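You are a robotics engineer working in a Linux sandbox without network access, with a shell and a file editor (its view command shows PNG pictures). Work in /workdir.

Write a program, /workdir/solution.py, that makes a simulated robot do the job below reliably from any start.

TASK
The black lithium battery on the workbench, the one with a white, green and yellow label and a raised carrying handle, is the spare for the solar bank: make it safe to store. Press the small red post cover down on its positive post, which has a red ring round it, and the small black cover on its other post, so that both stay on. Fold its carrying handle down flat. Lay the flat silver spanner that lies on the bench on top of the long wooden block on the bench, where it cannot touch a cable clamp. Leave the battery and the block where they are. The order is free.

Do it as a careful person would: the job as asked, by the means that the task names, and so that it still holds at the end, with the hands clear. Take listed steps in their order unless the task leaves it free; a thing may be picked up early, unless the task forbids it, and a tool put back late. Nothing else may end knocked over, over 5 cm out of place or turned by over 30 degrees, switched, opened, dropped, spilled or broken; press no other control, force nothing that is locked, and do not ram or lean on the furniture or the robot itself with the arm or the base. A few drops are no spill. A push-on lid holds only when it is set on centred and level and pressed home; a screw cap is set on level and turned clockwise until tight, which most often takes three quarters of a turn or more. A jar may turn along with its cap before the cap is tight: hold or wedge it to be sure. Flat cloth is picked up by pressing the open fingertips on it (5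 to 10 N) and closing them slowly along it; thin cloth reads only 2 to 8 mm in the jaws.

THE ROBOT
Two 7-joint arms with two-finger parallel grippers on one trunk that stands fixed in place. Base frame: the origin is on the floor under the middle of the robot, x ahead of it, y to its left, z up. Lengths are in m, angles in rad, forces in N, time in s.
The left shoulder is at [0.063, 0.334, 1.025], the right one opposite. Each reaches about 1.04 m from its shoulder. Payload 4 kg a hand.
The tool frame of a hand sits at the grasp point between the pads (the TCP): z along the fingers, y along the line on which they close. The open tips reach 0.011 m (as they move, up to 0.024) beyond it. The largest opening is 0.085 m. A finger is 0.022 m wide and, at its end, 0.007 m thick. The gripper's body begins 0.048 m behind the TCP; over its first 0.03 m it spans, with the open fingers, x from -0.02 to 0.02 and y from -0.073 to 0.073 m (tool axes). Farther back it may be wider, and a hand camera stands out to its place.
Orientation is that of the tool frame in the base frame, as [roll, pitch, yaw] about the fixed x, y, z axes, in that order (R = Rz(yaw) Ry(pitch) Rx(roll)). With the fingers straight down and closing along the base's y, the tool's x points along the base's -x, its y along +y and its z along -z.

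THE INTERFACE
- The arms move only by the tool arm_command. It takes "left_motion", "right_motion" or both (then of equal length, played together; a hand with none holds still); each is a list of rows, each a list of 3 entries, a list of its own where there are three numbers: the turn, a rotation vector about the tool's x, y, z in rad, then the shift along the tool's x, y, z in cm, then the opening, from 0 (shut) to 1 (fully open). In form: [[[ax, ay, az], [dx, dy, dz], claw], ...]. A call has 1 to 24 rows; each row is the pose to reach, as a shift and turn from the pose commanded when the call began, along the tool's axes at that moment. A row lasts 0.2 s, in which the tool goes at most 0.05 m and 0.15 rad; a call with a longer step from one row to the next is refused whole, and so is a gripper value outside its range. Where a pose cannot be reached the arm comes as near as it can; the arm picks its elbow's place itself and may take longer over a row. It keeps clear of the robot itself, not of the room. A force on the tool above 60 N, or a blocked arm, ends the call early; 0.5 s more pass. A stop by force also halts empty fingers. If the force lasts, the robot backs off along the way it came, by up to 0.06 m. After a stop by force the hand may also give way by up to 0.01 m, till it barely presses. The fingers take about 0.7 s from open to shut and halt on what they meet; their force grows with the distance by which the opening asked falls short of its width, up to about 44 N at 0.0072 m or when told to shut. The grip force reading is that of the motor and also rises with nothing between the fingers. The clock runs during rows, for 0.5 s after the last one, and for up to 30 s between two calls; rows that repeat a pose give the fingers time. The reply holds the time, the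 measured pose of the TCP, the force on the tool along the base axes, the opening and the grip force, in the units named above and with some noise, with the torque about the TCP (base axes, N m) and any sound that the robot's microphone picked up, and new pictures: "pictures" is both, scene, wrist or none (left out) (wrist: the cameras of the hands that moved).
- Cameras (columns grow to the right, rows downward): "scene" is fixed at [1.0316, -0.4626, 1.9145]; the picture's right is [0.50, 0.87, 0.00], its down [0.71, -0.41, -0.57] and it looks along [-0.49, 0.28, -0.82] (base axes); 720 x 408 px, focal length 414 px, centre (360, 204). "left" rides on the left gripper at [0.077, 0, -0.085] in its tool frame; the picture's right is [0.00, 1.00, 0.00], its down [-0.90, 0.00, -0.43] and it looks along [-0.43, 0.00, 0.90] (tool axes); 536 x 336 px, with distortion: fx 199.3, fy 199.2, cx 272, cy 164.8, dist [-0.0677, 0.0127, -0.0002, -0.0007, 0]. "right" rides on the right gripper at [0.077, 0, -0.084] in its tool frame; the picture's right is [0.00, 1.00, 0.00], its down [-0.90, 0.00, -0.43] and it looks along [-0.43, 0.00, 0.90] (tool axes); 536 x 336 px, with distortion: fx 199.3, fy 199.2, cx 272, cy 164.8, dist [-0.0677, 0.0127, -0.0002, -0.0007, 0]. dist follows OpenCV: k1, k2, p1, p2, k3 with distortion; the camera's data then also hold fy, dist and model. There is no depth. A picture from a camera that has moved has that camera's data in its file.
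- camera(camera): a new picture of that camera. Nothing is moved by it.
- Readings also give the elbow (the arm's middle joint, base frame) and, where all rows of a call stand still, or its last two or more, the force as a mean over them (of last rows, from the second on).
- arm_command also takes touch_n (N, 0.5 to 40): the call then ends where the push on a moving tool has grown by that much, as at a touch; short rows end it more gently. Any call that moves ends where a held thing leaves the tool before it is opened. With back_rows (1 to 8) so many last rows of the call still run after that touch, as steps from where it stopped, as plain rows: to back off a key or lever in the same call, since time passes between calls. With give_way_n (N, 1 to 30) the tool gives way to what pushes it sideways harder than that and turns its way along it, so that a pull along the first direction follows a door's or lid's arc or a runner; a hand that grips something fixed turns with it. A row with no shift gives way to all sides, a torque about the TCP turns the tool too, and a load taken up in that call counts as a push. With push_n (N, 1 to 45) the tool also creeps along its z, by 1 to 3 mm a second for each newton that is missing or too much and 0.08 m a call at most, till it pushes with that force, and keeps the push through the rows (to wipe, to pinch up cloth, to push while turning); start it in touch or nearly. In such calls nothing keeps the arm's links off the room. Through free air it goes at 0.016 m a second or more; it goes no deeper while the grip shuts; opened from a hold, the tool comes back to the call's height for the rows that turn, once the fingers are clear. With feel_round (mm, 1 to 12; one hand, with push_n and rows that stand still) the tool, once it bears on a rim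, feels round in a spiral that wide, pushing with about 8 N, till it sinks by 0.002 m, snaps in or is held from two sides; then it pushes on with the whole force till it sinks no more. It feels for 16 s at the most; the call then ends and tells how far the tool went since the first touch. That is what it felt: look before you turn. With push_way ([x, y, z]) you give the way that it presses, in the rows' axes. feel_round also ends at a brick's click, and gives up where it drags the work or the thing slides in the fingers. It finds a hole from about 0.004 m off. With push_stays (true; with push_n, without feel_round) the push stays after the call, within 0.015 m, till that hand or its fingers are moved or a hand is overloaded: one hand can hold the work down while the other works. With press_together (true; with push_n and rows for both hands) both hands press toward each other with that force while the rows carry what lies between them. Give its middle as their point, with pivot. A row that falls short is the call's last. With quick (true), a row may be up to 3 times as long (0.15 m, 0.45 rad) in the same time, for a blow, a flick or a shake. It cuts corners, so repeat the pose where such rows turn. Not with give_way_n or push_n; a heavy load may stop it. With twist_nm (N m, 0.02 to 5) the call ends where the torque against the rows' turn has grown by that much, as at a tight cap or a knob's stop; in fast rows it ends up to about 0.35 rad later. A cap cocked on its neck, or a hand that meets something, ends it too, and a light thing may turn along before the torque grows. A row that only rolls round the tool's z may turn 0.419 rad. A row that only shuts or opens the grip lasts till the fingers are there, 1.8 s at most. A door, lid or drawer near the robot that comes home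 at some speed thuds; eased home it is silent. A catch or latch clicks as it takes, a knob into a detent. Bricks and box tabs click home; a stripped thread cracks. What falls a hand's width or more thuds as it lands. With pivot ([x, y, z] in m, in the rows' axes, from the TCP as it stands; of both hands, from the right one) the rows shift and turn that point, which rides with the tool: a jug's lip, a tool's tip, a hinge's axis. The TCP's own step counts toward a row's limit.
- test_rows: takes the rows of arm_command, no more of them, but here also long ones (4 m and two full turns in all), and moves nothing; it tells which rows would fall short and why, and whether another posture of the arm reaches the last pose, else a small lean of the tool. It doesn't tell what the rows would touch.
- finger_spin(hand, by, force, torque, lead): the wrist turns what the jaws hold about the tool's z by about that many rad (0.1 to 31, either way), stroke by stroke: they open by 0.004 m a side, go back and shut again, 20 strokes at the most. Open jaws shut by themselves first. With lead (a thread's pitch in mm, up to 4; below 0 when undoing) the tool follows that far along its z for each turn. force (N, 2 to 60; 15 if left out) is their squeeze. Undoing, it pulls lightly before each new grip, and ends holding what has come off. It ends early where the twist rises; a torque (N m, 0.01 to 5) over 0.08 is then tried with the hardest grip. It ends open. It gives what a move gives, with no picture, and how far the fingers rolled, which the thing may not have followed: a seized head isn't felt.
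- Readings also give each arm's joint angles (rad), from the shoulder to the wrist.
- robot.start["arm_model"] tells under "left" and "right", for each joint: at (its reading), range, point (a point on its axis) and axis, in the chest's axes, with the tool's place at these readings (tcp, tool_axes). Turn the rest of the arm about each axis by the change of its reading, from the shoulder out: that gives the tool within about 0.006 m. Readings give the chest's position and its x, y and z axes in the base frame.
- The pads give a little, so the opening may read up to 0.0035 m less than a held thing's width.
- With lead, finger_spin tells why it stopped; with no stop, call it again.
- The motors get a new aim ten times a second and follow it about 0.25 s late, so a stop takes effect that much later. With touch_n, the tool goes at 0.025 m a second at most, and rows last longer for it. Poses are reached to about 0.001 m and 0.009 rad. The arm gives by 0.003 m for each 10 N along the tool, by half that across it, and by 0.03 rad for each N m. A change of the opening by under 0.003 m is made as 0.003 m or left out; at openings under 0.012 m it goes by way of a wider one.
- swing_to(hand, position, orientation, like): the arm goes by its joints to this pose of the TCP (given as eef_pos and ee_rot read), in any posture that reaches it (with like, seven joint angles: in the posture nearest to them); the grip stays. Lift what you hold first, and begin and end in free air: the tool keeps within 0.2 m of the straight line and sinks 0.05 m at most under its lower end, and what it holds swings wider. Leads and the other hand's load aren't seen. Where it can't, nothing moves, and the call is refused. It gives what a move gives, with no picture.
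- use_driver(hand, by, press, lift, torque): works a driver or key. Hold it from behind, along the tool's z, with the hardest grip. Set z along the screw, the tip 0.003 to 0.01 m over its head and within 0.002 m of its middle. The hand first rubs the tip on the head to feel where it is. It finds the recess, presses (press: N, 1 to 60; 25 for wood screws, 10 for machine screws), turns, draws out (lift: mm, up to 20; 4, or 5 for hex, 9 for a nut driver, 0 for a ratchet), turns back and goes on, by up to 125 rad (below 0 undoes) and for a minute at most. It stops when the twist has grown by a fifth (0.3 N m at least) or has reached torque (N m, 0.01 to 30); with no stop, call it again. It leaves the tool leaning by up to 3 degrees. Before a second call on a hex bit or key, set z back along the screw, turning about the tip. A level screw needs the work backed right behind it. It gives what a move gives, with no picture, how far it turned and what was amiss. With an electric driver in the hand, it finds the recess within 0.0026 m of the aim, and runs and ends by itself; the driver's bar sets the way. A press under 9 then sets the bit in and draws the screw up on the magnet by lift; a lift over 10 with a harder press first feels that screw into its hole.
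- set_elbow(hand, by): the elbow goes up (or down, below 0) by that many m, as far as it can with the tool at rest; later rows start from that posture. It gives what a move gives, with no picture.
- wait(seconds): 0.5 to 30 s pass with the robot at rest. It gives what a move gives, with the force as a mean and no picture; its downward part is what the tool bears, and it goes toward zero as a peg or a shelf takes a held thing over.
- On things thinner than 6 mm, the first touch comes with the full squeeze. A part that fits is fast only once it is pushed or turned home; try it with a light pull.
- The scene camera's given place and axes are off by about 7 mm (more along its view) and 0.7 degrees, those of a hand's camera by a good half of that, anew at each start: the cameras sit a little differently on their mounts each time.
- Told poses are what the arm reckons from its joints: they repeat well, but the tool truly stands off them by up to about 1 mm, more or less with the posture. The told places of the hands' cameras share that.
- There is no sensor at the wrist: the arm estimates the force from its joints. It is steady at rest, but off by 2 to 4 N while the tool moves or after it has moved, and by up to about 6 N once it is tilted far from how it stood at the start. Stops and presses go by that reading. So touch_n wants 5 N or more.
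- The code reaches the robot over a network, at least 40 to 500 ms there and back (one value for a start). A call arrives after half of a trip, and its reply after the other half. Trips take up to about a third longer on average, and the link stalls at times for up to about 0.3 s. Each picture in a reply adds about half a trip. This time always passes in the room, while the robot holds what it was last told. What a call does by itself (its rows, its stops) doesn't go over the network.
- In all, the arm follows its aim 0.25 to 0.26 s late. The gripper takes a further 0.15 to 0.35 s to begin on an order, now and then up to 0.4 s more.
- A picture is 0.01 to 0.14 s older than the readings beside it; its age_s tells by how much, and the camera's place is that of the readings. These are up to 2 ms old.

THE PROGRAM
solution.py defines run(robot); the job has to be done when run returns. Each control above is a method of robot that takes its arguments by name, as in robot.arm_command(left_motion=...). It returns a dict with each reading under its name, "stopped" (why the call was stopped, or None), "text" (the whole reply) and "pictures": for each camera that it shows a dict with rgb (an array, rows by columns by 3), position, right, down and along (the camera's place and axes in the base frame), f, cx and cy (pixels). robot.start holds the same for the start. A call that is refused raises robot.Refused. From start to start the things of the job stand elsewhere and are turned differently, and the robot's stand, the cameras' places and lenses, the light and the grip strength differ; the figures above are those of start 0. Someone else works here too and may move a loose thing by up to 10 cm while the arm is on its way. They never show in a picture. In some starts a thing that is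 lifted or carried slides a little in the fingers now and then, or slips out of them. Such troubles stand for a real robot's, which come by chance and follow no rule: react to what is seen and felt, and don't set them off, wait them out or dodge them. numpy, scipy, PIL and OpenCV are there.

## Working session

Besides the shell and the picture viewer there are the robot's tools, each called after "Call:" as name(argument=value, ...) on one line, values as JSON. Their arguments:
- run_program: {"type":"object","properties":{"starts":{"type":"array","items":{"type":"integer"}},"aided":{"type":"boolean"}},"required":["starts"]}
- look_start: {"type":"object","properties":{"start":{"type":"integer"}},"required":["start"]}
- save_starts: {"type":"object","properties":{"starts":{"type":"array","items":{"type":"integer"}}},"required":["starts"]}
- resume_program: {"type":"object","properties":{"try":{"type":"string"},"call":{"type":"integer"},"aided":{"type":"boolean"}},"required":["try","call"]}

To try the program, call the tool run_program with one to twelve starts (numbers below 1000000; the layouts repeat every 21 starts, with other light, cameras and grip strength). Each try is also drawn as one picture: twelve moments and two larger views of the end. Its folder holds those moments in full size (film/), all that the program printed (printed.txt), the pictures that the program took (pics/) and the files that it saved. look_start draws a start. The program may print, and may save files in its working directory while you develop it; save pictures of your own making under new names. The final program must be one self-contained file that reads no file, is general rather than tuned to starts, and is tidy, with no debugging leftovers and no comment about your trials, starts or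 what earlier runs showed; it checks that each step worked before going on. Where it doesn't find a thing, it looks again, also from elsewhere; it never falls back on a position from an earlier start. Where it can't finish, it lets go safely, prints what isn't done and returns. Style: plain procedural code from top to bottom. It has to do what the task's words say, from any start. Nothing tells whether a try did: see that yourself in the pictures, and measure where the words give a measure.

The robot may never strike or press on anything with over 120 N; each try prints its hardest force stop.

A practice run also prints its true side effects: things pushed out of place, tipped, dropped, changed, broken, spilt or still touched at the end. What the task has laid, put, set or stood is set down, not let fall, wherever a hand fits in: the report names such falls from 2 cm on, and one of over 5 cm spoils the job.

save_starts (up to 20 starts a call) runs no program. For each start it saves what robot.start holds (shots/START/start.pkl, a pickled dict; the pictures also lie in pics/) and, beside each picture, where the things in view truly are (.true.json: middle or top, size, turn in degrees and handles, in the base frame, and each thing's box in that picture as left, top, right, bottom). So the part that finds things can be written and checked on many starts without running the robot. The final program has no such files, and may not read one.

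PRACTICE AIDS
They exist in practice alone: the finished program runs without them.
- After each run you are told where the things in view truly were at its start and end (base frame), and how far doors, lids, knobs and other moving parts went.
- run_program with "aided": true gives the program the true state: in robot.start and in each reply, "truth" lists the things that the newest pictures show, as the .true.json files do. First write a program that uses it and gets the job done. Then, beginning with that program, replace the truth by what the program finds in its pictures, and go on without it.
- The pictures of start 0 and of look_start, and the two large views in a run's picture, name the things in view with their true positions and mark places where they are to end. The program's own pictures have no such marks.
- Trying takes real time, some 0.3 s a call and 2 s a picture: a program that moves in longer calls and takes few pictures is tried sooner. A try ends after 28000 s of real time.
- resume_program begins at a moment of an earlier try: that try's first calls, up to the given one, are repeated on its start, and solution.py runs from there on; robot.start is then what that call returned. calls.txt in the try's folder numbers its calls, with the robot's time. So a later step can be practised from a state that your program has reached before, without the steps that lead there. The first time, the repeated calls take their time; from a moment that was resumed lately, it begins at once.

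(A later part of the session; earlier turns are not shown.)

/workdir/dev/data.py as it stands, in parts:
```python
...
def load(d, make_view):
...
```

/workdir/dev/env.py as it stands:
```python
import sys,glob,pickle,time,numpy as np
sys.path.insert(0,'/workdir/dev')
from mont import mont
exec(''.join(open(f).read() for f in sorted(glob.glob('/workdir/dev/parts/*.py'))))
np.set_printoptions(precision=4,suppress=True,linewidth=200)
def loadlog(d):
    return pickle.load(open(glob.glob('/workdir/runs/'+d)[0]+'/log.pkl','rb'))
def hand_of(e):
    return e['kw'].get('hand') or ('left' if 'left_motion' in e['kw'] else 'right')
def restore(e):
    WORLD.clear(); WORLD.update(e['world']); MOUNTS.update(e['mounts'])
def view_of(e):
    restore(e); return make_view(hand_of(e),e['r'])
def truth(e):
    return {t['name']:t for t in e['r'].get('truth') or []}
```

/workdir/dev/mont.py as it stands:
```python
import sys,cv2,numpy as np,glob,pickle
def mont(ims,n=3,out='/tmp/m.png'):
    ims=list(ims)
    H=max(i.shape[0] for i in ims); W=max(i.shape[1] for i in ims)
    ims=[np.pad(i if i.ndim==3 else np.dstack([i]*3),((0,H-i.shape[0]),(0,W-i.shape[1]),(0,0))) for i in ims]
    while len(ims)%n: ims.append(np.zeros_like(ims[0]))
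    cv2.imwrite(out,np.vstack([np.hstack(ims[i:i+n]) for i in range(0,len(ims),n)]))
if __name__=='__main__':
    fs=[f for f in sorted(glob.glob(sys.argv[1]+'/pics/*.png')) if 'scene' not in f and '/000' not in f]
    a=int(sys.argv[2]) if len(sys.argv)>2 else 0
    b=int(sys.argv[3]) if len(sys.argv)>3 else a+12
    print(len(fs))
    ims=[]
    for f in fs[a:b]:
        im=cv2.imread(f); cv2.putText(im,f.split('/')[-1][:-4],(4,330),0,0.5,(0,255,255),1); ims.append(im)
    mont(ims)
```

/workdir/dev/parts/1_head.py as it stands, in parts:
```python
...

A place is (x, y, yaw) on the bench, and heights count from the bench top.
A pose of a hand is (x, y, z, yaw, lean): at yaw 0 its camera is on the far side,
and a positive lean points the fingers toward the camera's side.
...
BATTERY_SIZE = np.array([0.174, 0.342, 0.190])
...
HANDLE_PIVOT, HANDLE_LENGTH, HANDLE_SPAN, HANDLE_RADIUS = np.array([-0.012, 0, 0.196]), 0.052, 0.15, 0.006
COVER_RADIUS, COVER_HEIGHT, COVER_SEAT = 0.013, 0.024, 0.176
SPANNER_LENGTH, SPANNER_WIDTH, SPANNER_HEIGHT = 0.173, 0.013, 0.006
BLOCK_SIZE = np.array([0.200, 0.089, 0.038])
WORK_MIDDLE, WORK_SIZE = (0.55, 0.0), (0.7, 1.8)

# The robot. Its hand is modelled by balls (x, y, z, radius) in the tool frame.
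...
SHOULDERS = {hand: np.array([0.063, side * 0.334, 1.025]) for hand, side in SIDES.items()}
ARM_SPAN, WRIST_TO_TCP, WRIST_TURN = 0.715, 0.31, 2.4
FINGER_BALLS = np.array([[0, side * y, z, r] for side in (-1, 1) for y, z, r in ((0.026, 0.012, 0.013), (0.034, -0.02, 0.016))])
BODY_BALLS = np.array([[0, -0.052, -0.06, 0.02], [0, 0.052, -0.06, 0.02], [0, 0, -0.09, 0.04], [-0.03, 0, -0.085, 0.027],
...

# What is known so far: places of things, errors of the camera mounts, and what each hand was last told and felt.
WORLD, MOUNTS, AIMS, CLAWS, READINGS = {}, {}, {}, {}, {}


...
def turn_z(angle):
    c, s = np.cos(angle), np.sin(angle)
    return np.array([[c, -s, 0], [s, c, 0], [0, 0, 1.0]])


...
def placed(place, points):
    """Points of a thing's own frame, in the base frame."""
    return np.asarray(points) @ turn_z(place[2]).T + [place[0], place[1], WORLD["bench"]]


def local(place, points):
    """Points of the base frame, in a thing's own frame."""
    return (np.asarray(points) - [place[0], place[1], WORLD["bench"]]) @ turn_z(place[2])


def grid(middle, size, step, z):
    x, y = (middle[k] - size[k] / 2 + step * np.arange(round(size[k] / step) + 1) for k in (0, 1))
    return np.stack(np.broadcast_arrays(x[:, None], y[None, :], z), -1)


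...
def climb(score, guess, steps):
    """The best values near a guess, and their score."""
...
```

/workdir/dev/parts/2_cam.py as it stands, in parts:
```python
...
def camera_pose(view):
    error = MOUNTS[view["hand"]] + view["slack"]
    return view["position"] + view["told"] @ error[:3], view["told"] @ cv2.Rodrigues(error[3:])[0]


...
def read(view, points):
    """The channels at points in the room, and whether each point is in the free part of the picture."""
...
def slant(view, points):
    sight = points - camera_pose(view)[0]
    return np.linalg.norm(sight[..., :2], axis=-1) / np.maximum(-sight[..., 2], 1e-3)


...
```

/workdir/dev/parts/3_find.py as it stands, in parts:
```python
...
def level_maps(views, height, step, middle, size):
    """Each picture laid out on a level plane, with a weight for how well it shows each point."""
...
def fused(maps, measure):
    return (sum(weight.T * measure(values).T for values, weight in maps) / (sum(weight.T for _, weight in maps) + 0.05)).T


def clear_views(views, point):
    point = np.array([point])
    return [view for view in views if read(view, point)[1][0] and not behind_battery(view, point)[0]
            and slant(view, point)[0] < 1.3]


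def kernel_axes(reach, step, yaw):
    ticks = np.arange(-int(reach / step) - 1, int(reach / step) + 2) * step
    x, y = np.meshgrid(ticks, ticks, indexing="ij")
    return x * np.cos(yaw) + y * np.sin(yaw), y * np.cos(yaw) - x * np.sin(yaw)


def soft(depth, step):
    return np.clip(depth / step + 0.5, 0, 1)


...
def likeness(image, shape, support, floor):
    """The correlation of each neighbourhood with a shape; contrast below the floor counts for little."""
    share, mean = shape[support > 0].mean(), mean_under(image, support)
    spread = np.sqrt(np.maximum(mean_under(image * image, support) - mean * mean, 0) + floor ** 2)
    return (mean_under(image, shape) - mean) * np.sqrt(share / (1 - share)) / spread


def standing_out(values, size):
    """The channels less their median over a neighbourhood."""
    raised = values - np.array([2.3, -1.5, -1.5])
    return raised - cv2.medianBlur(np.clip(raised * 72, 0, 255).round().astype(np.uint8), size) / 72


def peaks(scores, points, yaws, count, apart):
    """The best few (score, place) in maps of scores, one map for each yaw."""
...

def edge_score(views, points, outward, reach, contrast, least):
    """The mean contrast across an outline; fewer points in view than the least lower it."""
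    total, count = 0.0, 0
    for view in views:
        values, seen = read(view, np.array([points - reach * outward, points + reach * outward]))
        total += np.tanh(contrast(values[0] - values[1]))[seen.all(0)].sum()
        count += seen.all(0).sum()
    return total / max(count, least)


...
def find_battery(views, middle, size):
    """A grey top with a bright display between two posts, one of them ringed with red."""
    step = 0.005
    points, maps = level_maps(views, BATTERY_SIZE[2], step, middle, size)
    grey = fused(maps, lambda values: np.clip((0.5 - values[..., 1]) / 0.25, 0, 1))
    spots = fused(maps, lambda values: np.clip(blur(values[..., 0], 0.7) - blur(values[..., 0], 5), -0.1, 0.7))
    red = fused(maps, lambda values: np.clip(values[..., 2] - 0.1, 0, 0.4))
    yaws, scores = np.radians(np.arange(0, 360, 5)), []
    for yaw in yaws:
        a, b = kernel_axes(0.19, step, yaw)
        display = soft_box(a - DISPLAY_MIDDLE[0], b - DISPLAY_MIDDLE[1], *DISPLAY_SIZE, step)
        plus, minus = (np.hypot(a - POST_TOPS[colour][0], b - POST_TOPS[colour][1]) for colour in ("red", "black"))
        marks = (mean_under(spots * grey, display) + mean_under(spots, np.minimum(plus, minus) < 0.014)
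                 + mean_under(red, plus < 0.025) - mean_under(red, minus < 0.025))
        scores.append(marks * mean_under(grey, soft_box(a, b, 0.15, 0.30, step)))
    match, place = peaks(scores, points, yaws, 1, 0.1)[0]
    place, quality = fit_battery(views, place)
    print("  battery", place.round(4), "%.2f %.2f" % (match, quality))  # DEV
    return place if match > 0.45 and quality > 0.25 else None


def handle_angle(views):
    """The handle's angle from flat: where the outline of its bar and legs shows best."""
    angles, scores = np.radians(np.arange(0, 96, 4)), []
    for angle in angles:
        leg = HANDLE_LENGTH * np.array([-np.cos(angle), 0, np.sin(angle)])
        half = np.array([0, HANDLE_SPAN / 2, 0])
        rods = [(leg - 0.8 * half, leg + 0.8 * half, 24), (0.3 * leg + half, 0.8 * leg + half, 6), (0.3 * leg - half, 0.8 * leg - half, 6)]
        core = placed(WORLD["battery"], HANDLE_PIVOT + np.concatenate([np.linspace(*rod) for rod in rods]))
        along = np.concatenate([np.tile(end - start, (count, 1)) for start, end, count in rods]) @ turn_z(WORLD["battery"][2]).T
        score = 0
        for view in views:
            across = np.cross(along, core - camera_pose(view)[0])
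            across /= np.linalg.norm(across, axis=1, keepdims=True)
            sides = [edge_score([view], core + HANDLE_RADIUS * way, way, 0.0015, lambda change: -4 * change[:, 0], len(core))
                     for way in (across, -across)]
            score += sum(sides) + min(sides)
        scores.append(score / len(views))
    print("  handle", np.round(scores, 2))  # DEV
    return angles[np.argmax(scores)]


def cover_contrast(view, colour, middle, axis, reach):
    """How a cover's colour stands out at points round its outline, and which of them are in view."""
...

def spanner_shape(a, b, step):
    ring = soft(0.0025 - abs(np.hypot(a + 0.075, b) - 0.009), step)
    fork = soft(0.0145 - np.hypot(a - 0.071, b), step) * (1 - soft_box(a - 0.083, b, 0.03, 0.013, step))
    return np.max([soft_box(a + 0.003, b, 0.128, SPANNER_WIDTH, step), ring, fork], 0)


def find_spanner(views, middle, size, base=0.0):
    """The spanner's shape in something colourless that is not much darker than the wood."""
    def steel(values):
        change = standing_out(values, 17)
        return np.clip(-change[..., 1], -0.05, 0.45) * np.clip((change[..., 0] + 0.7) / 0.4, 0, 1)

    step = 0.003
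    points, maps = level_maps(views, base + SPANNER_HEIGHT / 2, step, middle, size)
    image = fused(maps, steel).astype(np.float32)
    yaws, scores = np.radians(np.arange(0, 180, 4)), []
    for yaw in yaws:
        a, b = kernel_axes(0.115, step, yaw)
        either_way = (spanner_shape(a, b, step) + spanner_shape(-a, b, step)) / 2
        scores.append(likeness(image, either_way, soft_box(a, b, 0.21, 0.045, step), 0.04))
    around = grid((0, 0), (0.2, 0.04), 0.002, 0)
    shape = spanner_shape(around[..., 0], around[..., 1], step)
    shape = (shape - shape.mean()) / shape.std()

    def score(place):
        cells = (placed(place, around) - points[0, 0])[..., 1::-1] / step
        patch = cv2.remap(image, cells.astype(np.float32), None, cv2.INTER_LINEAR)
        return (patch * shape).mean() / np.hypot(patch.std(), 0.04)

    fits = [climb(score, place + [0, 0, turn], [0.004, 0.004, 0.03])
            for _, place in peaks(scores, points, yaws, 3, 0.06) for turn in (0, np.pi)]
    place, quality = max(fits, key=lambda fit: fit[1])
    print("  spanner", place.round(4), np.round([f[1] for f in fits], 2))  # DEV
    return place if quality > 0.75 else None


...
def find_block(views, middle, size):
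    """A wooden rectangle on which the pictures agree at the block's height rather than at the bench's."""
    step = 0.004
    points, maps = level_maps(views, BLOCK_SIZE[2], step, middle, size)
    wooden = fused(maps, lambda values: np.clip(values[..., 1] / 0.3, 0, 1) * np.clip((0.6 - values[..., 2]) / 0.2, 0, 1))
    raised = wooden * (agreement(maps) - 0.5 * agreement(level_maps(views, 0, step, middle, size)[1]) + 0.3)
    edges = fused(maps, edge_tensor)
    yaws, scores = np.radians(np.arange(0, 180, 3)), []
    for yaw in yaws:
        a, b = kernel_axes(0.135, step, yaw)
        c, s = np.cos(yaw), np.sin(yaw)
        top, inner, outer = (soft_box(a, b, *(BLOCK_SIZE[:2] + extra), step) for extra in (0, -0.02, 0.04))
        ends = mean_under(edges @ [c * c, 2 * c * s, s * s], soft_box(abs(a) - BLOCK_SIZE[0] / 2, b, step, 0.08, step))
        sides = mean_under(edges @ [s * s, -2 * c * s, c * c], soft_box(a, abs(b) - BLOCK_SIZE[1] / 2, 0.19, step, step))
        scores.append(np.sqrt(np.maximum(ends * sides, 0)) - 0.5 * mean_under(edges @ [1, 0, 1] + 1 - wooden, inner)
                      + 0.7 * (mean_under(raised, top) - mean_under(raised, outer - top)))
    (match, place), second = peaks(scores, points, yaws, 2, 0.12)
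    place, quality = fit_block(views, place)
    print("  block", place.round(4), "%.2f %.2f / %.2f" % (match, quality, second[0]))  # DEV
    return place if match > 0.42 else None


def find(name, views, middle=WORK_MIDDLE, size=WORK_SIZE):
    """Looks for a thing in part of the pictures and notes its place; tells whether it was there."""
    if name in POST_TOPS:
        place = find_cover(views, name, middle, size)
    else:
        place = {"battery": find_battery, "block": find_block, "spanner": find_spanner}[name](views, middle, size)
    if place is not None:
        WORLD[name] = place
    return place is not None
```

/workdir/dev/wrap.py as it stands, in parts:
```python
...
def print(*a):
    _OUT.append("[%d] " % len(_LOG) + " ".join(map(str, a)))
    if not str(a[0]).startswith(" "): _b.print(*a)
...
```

View /tmp/m.png

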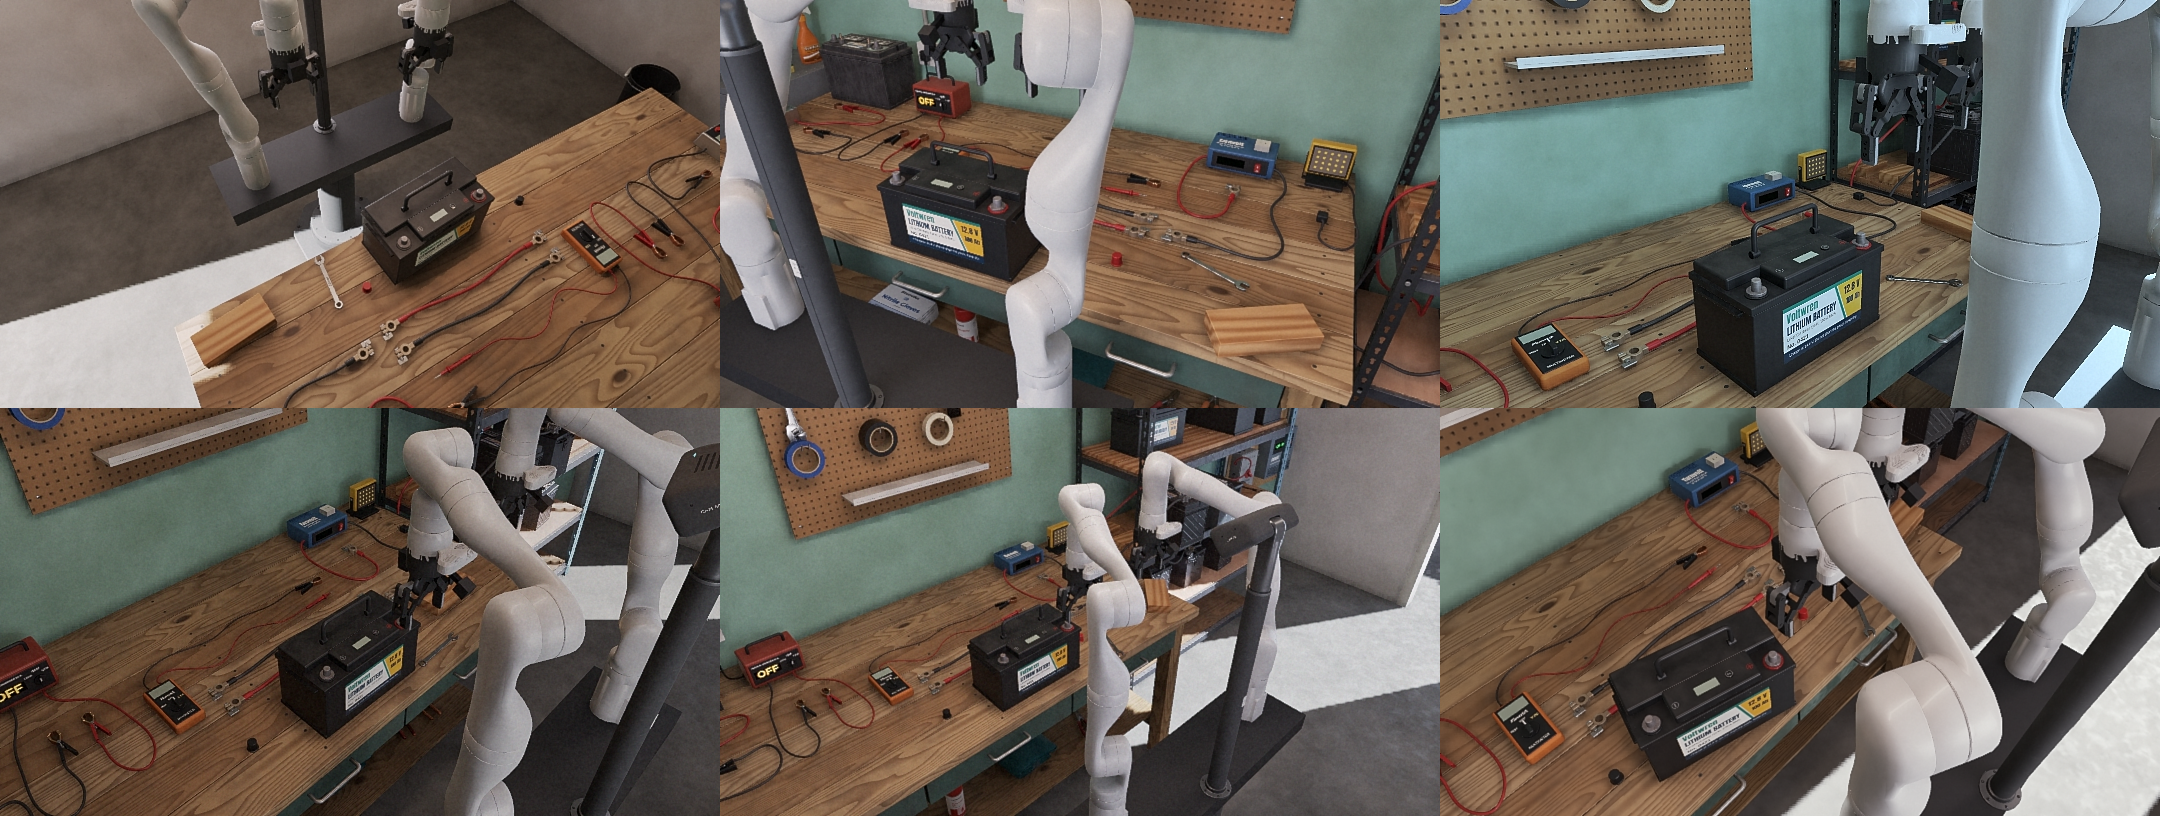

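```bash
cd /workdir/dev; cp -r parts parts_v1; python3 - <<'E'
import re
p='parts/1_head.py'; s=open(p).read()
s=s.replace('''A place is (x, y, yaw) on the bench, and heights count from the bench top.
''','''A place is (x, y, yaw) on the bench, and heights count from the bench top. A loose thing's place goes on with
the height of what it lies on and its tilt from upright; a tilted cover has its closed end toward its yaw.
''')
s=s.replace('''COVER_RADIUS, COVER_HEIGHT, COVER_SEAT = 0.013, 0.024, 0.176
''','''COVER_RADIUS, COVER_TOP_RADIUS, COVER_HEIGHT, COVER_LIP, COVER_SEAT = 0.013, 0.0105, 0.024, 0.003, 0.176
''')
s=s.replace('''WORK_MIDDLE, WORK_SIZE = (0.55, 0.0), (0.7, 1.8)
''','''BOXES = {"battery": BATTERY_SIZE, "block": BLOCK_SIZE}
WIDTHS = {"spanner": SPANNER_WIDTH, "red": 2 * COVER_RADIUS, "black": 2 * COVER_RADIUS}
HEIGHTS = {"spanner": SPANNER_HEIGHT, "red": COVER_HEIGHT, "black": COVER_HEIGHT}
LEAST_SCORES = {"battery": 0.45, "block": 0.42, "spanner": 0.75, "red": 0.55, "black": 0.55}
WORK_MIDDLE, WORK_SIZE = (0.55, 0.0), (0.7, 1.8)
ATTEMPTS = 10
''')
s=s.replace('''ARM_SPAN, WRIST_TO_TCP, WRIST_TURN = 0.715, 0.31, 2.4
''','''ARM_SPAN, WRIST_TO_TCP, WRIST_TURN, REST_HEIGHT = 0.715, 0.31, 2.4, 1.2
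LEANS = np.array([0, 0.15, 0.3, 0.45, 0.6, 0.75, 0.9, -0.15, -0.3, -0.4])
''')
s=s.replace('''# What is known so far: places of things, errors of the camera mounts, and what each hand was last told and felt.
WORLD, MOUNTS, AIMS, CLAWS, READINGS = {}, {}, {}, {}, {}
''','''# What is known so far: the last places of things and which of them have to be looked for;
# each hand's camera error, last pose and opening told and what it holds; the last readings.
WORLD, MISSING = {}, set()
MOUNTS, AIMS, CLAWS, HELD, READINGS = {}, {}, {}, {}, {}
''')
s=s.replace('''def grid(middle''','''def middle_of(place, height):
    return placed(place, [0, 0, place[3] + height / 2])


def grid(middle''')
open(p,'w').write(s)

p='parts/3_find.py'; s=open(p).read()
a=s.index('def handle_angle'); b=s.index('def spanner_shape')
s=s[:a]+'''def cover_contrast(view, colour, place, reach):
    """How a cover's colour stands out at the points of its outline that are in view.
    On the battery only the dark side of the black cover shows, between its lip and its top."""
    middle, axis = middle_of(place, COVER_HEIGHT), turn_z(place[2]) @ [np.sin(place[4]), 0, np.cos(place[4])]
    sight = middle - camera_pose(view)[0]
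    reach = max(reach, 1.5 * np.linalg.norm(sight) / view["f"])
    across = np.cross(sight, axis + [1e-4, 2e-4, 0])
    ways = np.array([across, np.cross(across, sight)])
    angles = (np.arange(32) + 0.5) * np.pi / 16
    outward = np.column_stack([np.cos(angles), np.sin(angles)]) @ (ways / np.linalg.norm(ways, axis=1, keepdims=True))
    radial = outward - np.outer(outward @ axis, axis)
    radial /= np.linalg.norm(radial, axis=1, keepdims=True)
    rims = np.array([middle + (height - COVER_HEIGHT / 2) * axis + radius * radial
                     for height, radius in ((0, COVER_RADIUS), (COVER_LIP, COVER_RADIUS), (COVER_HEIGHT, COVER_TOP_RADIUS))])
    outline, mix = rims[(rims * outward).sum(2).argmax(0), np.arange(32)], (0, 0, 2.5) if colour == "red" else (-2, -1.5, 0)
    if colour == "black" and place[3] == BATTERY_SIZE[2]:
        near = outward @ axis < 0
        outline = np.vstack([rims[2, near], rims[2, near] - (COVER_HEIGHT - COVER_LIP) * axis])
        outward, mix = np.vstack([-outward[near], outward[near]]), (-5, 0, 0)
    values, seen = read(view, np.array([outline - reach * outward, outline + reach * outward]))
    return np.tanh((values[0] - values[1]) @ mix)[seen.all(0)]


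def fit_cover(views, colour, place):
    def score(guess, reach):
        contrast = np.concatenate([[]] + [cover_contrast(view, colour, np.r_[guess, place[len(guess):]], reach) for view in views])
        return contrast.sum() / max(len(contrast), 24)

    free = place[:3 if place[4] == np.pi / 2 else 2]
    for reach in (0.004, 0.0012):
        free, quality = climb(lambda guess: score(guess, reach), free, [reach, reach, 80 * reach][:len(free)])
    return quality, np.r_[free, place[len(free):]]


def fit_cover_any_way(views, colour, place):
    """The best fit of a cover that stands upright, lies on its side or stands on its head."""
    quality, upright = fit_cover(views, colour, np.r_[place[:2], 0, place[3], 0])
    ways = [(0, np.pi)] + [(yaw, np.pi / 2) for yaw in np.arange(8) * np.pi / 4]
    fits = [(quality + 0.04, upright)] + [fit_cover(views, colour, np.r_[upright[:2], yaw, place[3], tilt]) for yaw, tilt in ways]
    print("  ways", np.round([f[0] for f in fits], 2))  # DEV
    return best_of(fits)


def find_cover(views, colour, middle, size, base):
    """A small round spot of the cover's colour, all by itself."""
    def coloured(values):
        change = standing_out(values, 25)
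        if colour == "red":
            return np.clip((change[..., 2] - 0.1) / 0.4, 0, 1)
        if base == BATTERY_SIZE[2]:
            return np.clip(-change[..., 0] / 0.4, 0, 1)
        return np.clip(-(change[..., 0] + change[..., 1] / 2) / 0.5, 0, 1) * np.clip(-change[..., 1] / 0.25, 0, 1)

    step = 0.003
    points, maps = level_maps(views, base + COVER_HEIGHT / 2, step, middle, size)
    radius = np.hypot(*kernel_axes(0.04, step, 0))
    scores = likeness(fused(maps, coloured), soft(0.014 - radius, step), radius < 0.04, 0.1)
    found = []
    for match, place in peaks([scores], points, [0], 3, 0.04):
        quality, place = fit_cover(clear_views(views, np.r_[place[:2], points[0, 0, 2]]), colour, np.r_[place, base, 0])
        remoteness = max(np.linalg.norm(place[:2] - WORLD["battery"][:2]) - 0.55, 0)
        found.append((match * quality - remoteness, place))
    print("  cover", colour, best_of(found)[1].round(4), np.round([f[0] for f in found], 2))  # DEV
    return best_of(found)


'''+s[b:]
s=s.replace('''    return place if match > 0.45 and quality > 0.25 else None
''','''    return match * (quality > 0.25), place
''')
s=s.replace('def find_spanner(views, middle, size, base=0.0):','def find_spanner(views, middle, size, base):')
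s=s.replace('''    return place if quality > 0.75 else None
''','''    return quality, np.r_[place, base, 0]
''')
s=s.replace('''print("  spanner", place.round(4), np.round([f[1] for f in fits], 2))''','''print("  spanner", base, place.round(4), np.round([f[1] for f in fits], 2))''')
s=s.replace('''    return place if match > 0.42 else None
''','''    return match, place
''')
s=s.replace('''def edge_score(''','''def best_of(found):
    return max(found, key=lambda entry: entry[0])


def edge_score(''')
a=s.index('def find(name')
s=s[:a]+'''def find_loose(name, views, middle, size):
    """The best match on the bench, on the block or the battery, or, for the spanner, leaning on the block."""
    def best_at(base):
        return find_spanner(views, middle, size, base) if name == "spanner" else find_cover(views, name, middle, size, base)

    found = [best_at(0)]
    other = ("block", 0.4 * BLOCK_SIZE[2], SPANNER_LENGTH / 2) if name == "spanner" else ("battery", BATTERY_SIZE[2], 0)
    for box, base, beyond in (("block", BLOCK_SIZE[2], 0), other):
        if box in WORLD:
            score, place = best_at(base)
            if (abs(local(WORLD[box], placed(place, [0, 0, 0]))) < BOXES[box] / 2 + beyond).all():
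                found.append((score - 0.02, place))
    return best_of(found)


def find(name, views, middle=WORK_MIDDLE, size=WORK_SIZE):
    """Looks for a thing in part of the pictures and notes its place; tells whether it was there."""
    if name in BOXES:
        score, place = (find_battery if name == "battery" else find_block)(views, middle, size)
    else:
        score, place = find_loose(name, views, middle, size)
    if score < LEAST_SCORES[name]:
        return False
    WORLD[name] = place
    WORLD.setdefault(name + " at first", place.copy())
    MISSING.discard(name)
    return True


'''
open(p,'w').write(s)
E
cat > t20.py <<'E'
from env import *
out=pickle.load(open('/tmp/close.pkl','rb'))
import builtins
R=[]
for o in out:
    WORLD.update(o['world']);MOUNTS.update(o['mounts']);v=o['view']
    t0=time.time()
    q,p=fit_cover_any_way([v],o['colour'],np.r_[o['true'][:2]+0.002,0,0,0])
    c=camera_pose(v)[0]; u=(c-o['true'])[:2]; u/=np.linalg.norm(u)
    d=p[:2]-o['true'][:2]
    R.append((d@u*1e3,(u[0]*d[1]-u[1]*d[0])*1e3))
    print(o['run'][-2:],o['i'],o['colour'],'sl %.2f'%slant(v,o['true']),'to cam %.1f side %.1f'%R[-1],'tilt %.1f %.1fs'%(p[4],time.time()-t0))
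print(np.mean(R,0),np.std(R,0))
E
python3 t20.py | paste - - | cut -c1-150
```

```text
  ways [0.93 0.89 0.56 0.56 0.56 0.53 0.6  0.6  0.52 0.56]	22 102 red sl 0.27 to cam -0.3 side -0.1 tilt 0.0 0.2s
  ways [0.91 0.82 0.66 0.66 0.54 0.54 0.71 0.71 0.58 0.57]	22 104 red sl 0.43 to cam 0.0 side 0.1 tilt 0.0 0.3s
  ways [0.89 0.82 0.71 0.62 0.69 0.51 0.64 0.66 0.76 0.55]	22 136 black sl 0.35 to cam 0.2 side -1.0 tilt 0.0 0.3s
  ways [0.95 0.79 0.65 0.72 0.63 0.54 0.59 0.79 0.79 0.54]	22 138 black sl 0.57 to cam 0.9 side -0.9 tilt 0.0 0.3s
  ways [0.9  0.84 0.57 0.57 0.57 0.54 0.61 0.61 0.54 0.56]	23 112 red sl 0.32 to cam 0.7 side -0.2 tilt 0.0 0.3s
  ways [0.93 0.76 0.68 0.68 0.56 0.56 0.7  0.7  0.53 0.53]	23 114 red sl 0.52 to cam 1.1 side -0.2 tilt 0.0 0.3s
  ways [0.85 0.77 0.61 0.51 0.6  0.6  0.6  0.6  0.63 0.49]	23 144 black sl 0.31 to cam 0.1 side 0.3 tilt 0.0 0.3s
  ways [0.89 0.75 0.64 0.67 0.53 0.68 0.68 0.68 0.57 0.62]	23 146 black sl 0.51 to cam 0.2 side -0.0 tilt 0.0 0.3s
  ways [0.92 0.86 0.59 0.59 0.59 0.51 0.64 0.64 0.64 0.57]	24 74 red sl 0.32 to cam 0.1 side 0.2 tilt 0.0 0.3s
  ways [0.92 0.75 0.76 0.76 0.62 0.62 0.79 0.79 0.61 0.61]	24 76 red sl 0.53 to cam 0.1 side 0.0 tilt 0.0 0.3s
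  ways [0.9  0.82 0.66 0.59 0.68 0.71 0.71 0.71 0.61 0.58]	24 107 black sl 0.36 to cam 0.4 side 1.5 tilt 0.0 0.3s
  ways [0.9  0.75 0.77 0.75 0.66 0.79 0.79 0.65 0.7  0.53]	24 109 black sl 0.57 to cam 0.4 side 1.4 tilt 0.0 0.3s
  ways [0.9  0.85 0.53 0.59 0.62 0.62 0.62 0.5  0.62 0.62]	30 148 red sl 0.34 to cam 1.4 side -1.0 tilt 0.0 0.3s
  ways [0.9  0.76 0.73 0.55 0.72 0.72 0.72 0.57 0.73 0.73]	30 150 red sl 0.56 to cam 2.0 side -1.2 tilt 0.0 0.2s
  ways [0.9  0.79 0.69 0.65 0.65 0.55 0.6  0.72 0.72 0.59]	30 180 black sl 0.42 to cam -0.0 side -2.2 tilt 0.0 0.3s
  ways [0.93 0.77 0.55 0.84 0.67 0.54 0.82 0.82 0.82 0.58]	30 182 black sl 0.72 to cam 0.4 side -2.2 tilt 0.0 0.3s
  ways [0.92 0.86 0.83 0.69 0.83 0.83 0.71 0.71 0.83 0.82]	32 73 red sl 0.54 to cam -1.2 side 0.3 tilt 0.0 0.2s
  ways [0.92 0.78 0.87 0.7  0.87 0.87 0.87 0.7  0.87 0.87]	32 75 red sl 0.94 to cam -0.2 side 0.3 tilt 0.0 0.2s
  ways [0.93 0.85 0.69 0.58 0.71 0.7  0.7  0.7  0.66 0.62]	32 107 black sl 0.35 to cam -0.6 side 0.4 tilt 0.0 0.3s
  ways [0.92 0.76 0.76 0.54 0.59 0.79 0.79 0.55 0.58 0.76]	32 109 black sl 0.59 to cam -0.2 side 0.5 tilt 0.0 0.3s
  ways [0.85 0.78 0.58 0.6  0.6  0.61 0.61 0.61 0.6  0.58]	33 72 red sl 0.34 to cam -1.2 side -0.1 tilt 0.0 0.3s
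  ways [0.91 0.77 0.78 0.59 0.66 0.77 0.77 0.66 0.66 0.79]	33 74 red sl 0.55 to cam -0.5 side -0.0 tilt 0.0 0.3s
  ways [0.87 0.81 0.71 0.8  0.67 0.68 0.69 0.83 0.78 0.67]	33 105 black sl 0.53 to cam -0.8 side 0.4 tilt 0.0 0.3s
  ways [0.9  0.73 0.76 0.88 0.88 0.72 0.72 0.8  0.78 0.76]	33 107 black sl 0.94 to cam 0.0 side 0.3 tilt 0.0 0.3s
  ways [0.97 0.88 0.75 0.75 0.86 0.86 0.72 0.72 0.84 0.84]	38 128 red sl 0.56 to cam 2.1 side -0.8 tilt 0.0 0.2s
  ways [0.95 0.78 0.76 0.76 0.89 0.89 0.72 0.72 0.91 0.91]	38 130 red sl 1.01 to cam 3.4 side -0.6 tilt 0.0 0.2s
  ways [0.89 0.86 0.68 0.56 0.68 0.49 0.64 0.58 0.65 0.46]	38 158 black sl 0.30 to cam -0.6 side -0.9 tilt 0.0 0.3s
  ways [0.95 0.78 0.63 0.66 0.55 0.47 0.71 0.72 0.54 0.47]	38 160 black sl 0.50 to cam 0.5 side -0.7 tilt 0.0 0.3s
  ways [0.91 0.87 0.65 0.65 0.66 0.55 0.67 0.67 0.54 0.61]	39 134 red sl 0.35 to cam -1.1 side -1.4 tilt 0.0 0.2s
  ways [0.93 0.77 0.79 0.79 0.63 0.63 0.8  0.79 0.63 0.63]	39 136 red sl 0.56 to cam 0.1 side -1.4 tilt 0.0 0.3s
  ways [0.91 0.84 0.69 0.59 0.69 0.72 0.72 0.62 0.66 0.62]	39 169 black sl 0.34 to cam 0.0 side -0.4 tilt 0.0 0.2s
  ways [0.93 0.77 0.75 0.76 0.71 0.78 0.78 0.69 0.61 0.54]	39 171 black sl 0.55 to cam 0.6 side -0.2 tilt 0.0 0.3s
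  ways [0.97 0.94 0.52 0.52 0.52 0.43 0.43 0.47 0.47 0.44]	21 72 red sl 0.10 to cam -0.4 side 0.5 tilt 0.0 0.3s
  ways [0.85 0.9  0.46 0.5  0.52 0.43 0.42 0.42 0.42 0.43]	21 74 red sl 0.15 to cam 2.5 side 0.0 tilt 3.1 0.3s
  ways [0.9  0.88 0.61 0.54 0.55 0.6  0.56 0.56 0.57 0.58]	21 102 black sl 0.10 to cam -0.1 side 0.8 tilt 0.0 0.3s
  ways [0.88 0.84 0.63 0.55 0.65 0.58 0.58 0.51 0.63 0.55]	21 104 black sl 0.17 to cam 0.6 side 0.6 tilt 0.0 0.3s
  ways [0.85 0.8  0.54 0.59 0.63 0.63 0.54 0.54 0.63 0.63]	29 76 red sl 0.32 to cam -1.2 side -0.9 tilt 0.0 0.3s
  ways [0.89 0.78 0.6  0.6  0.74 0.74 0.6  0.6  0.76 0.76]	29 78 red sl 0.52 to cam -0.6 side -0.6 tilt 0.0 0.2s
  ways [0.88 0.79 0.64 0.51 0.63 0.65 0.65 0.65 0.6  0.53]	29 104 black sl 0.35 to cam -0.8 side 0.3 tilt 0.0 0.2s
  ways [0.91 0.77 0.72 0.72 0.63 0.77 0.77 0.65 0.64 0.72]	29 106 black sl 0.58 to cam -0.5 side 0.3 tilt 0.0 0.3s
[ 0.1849 -0.2148] [0.9938 0.8116]	
```

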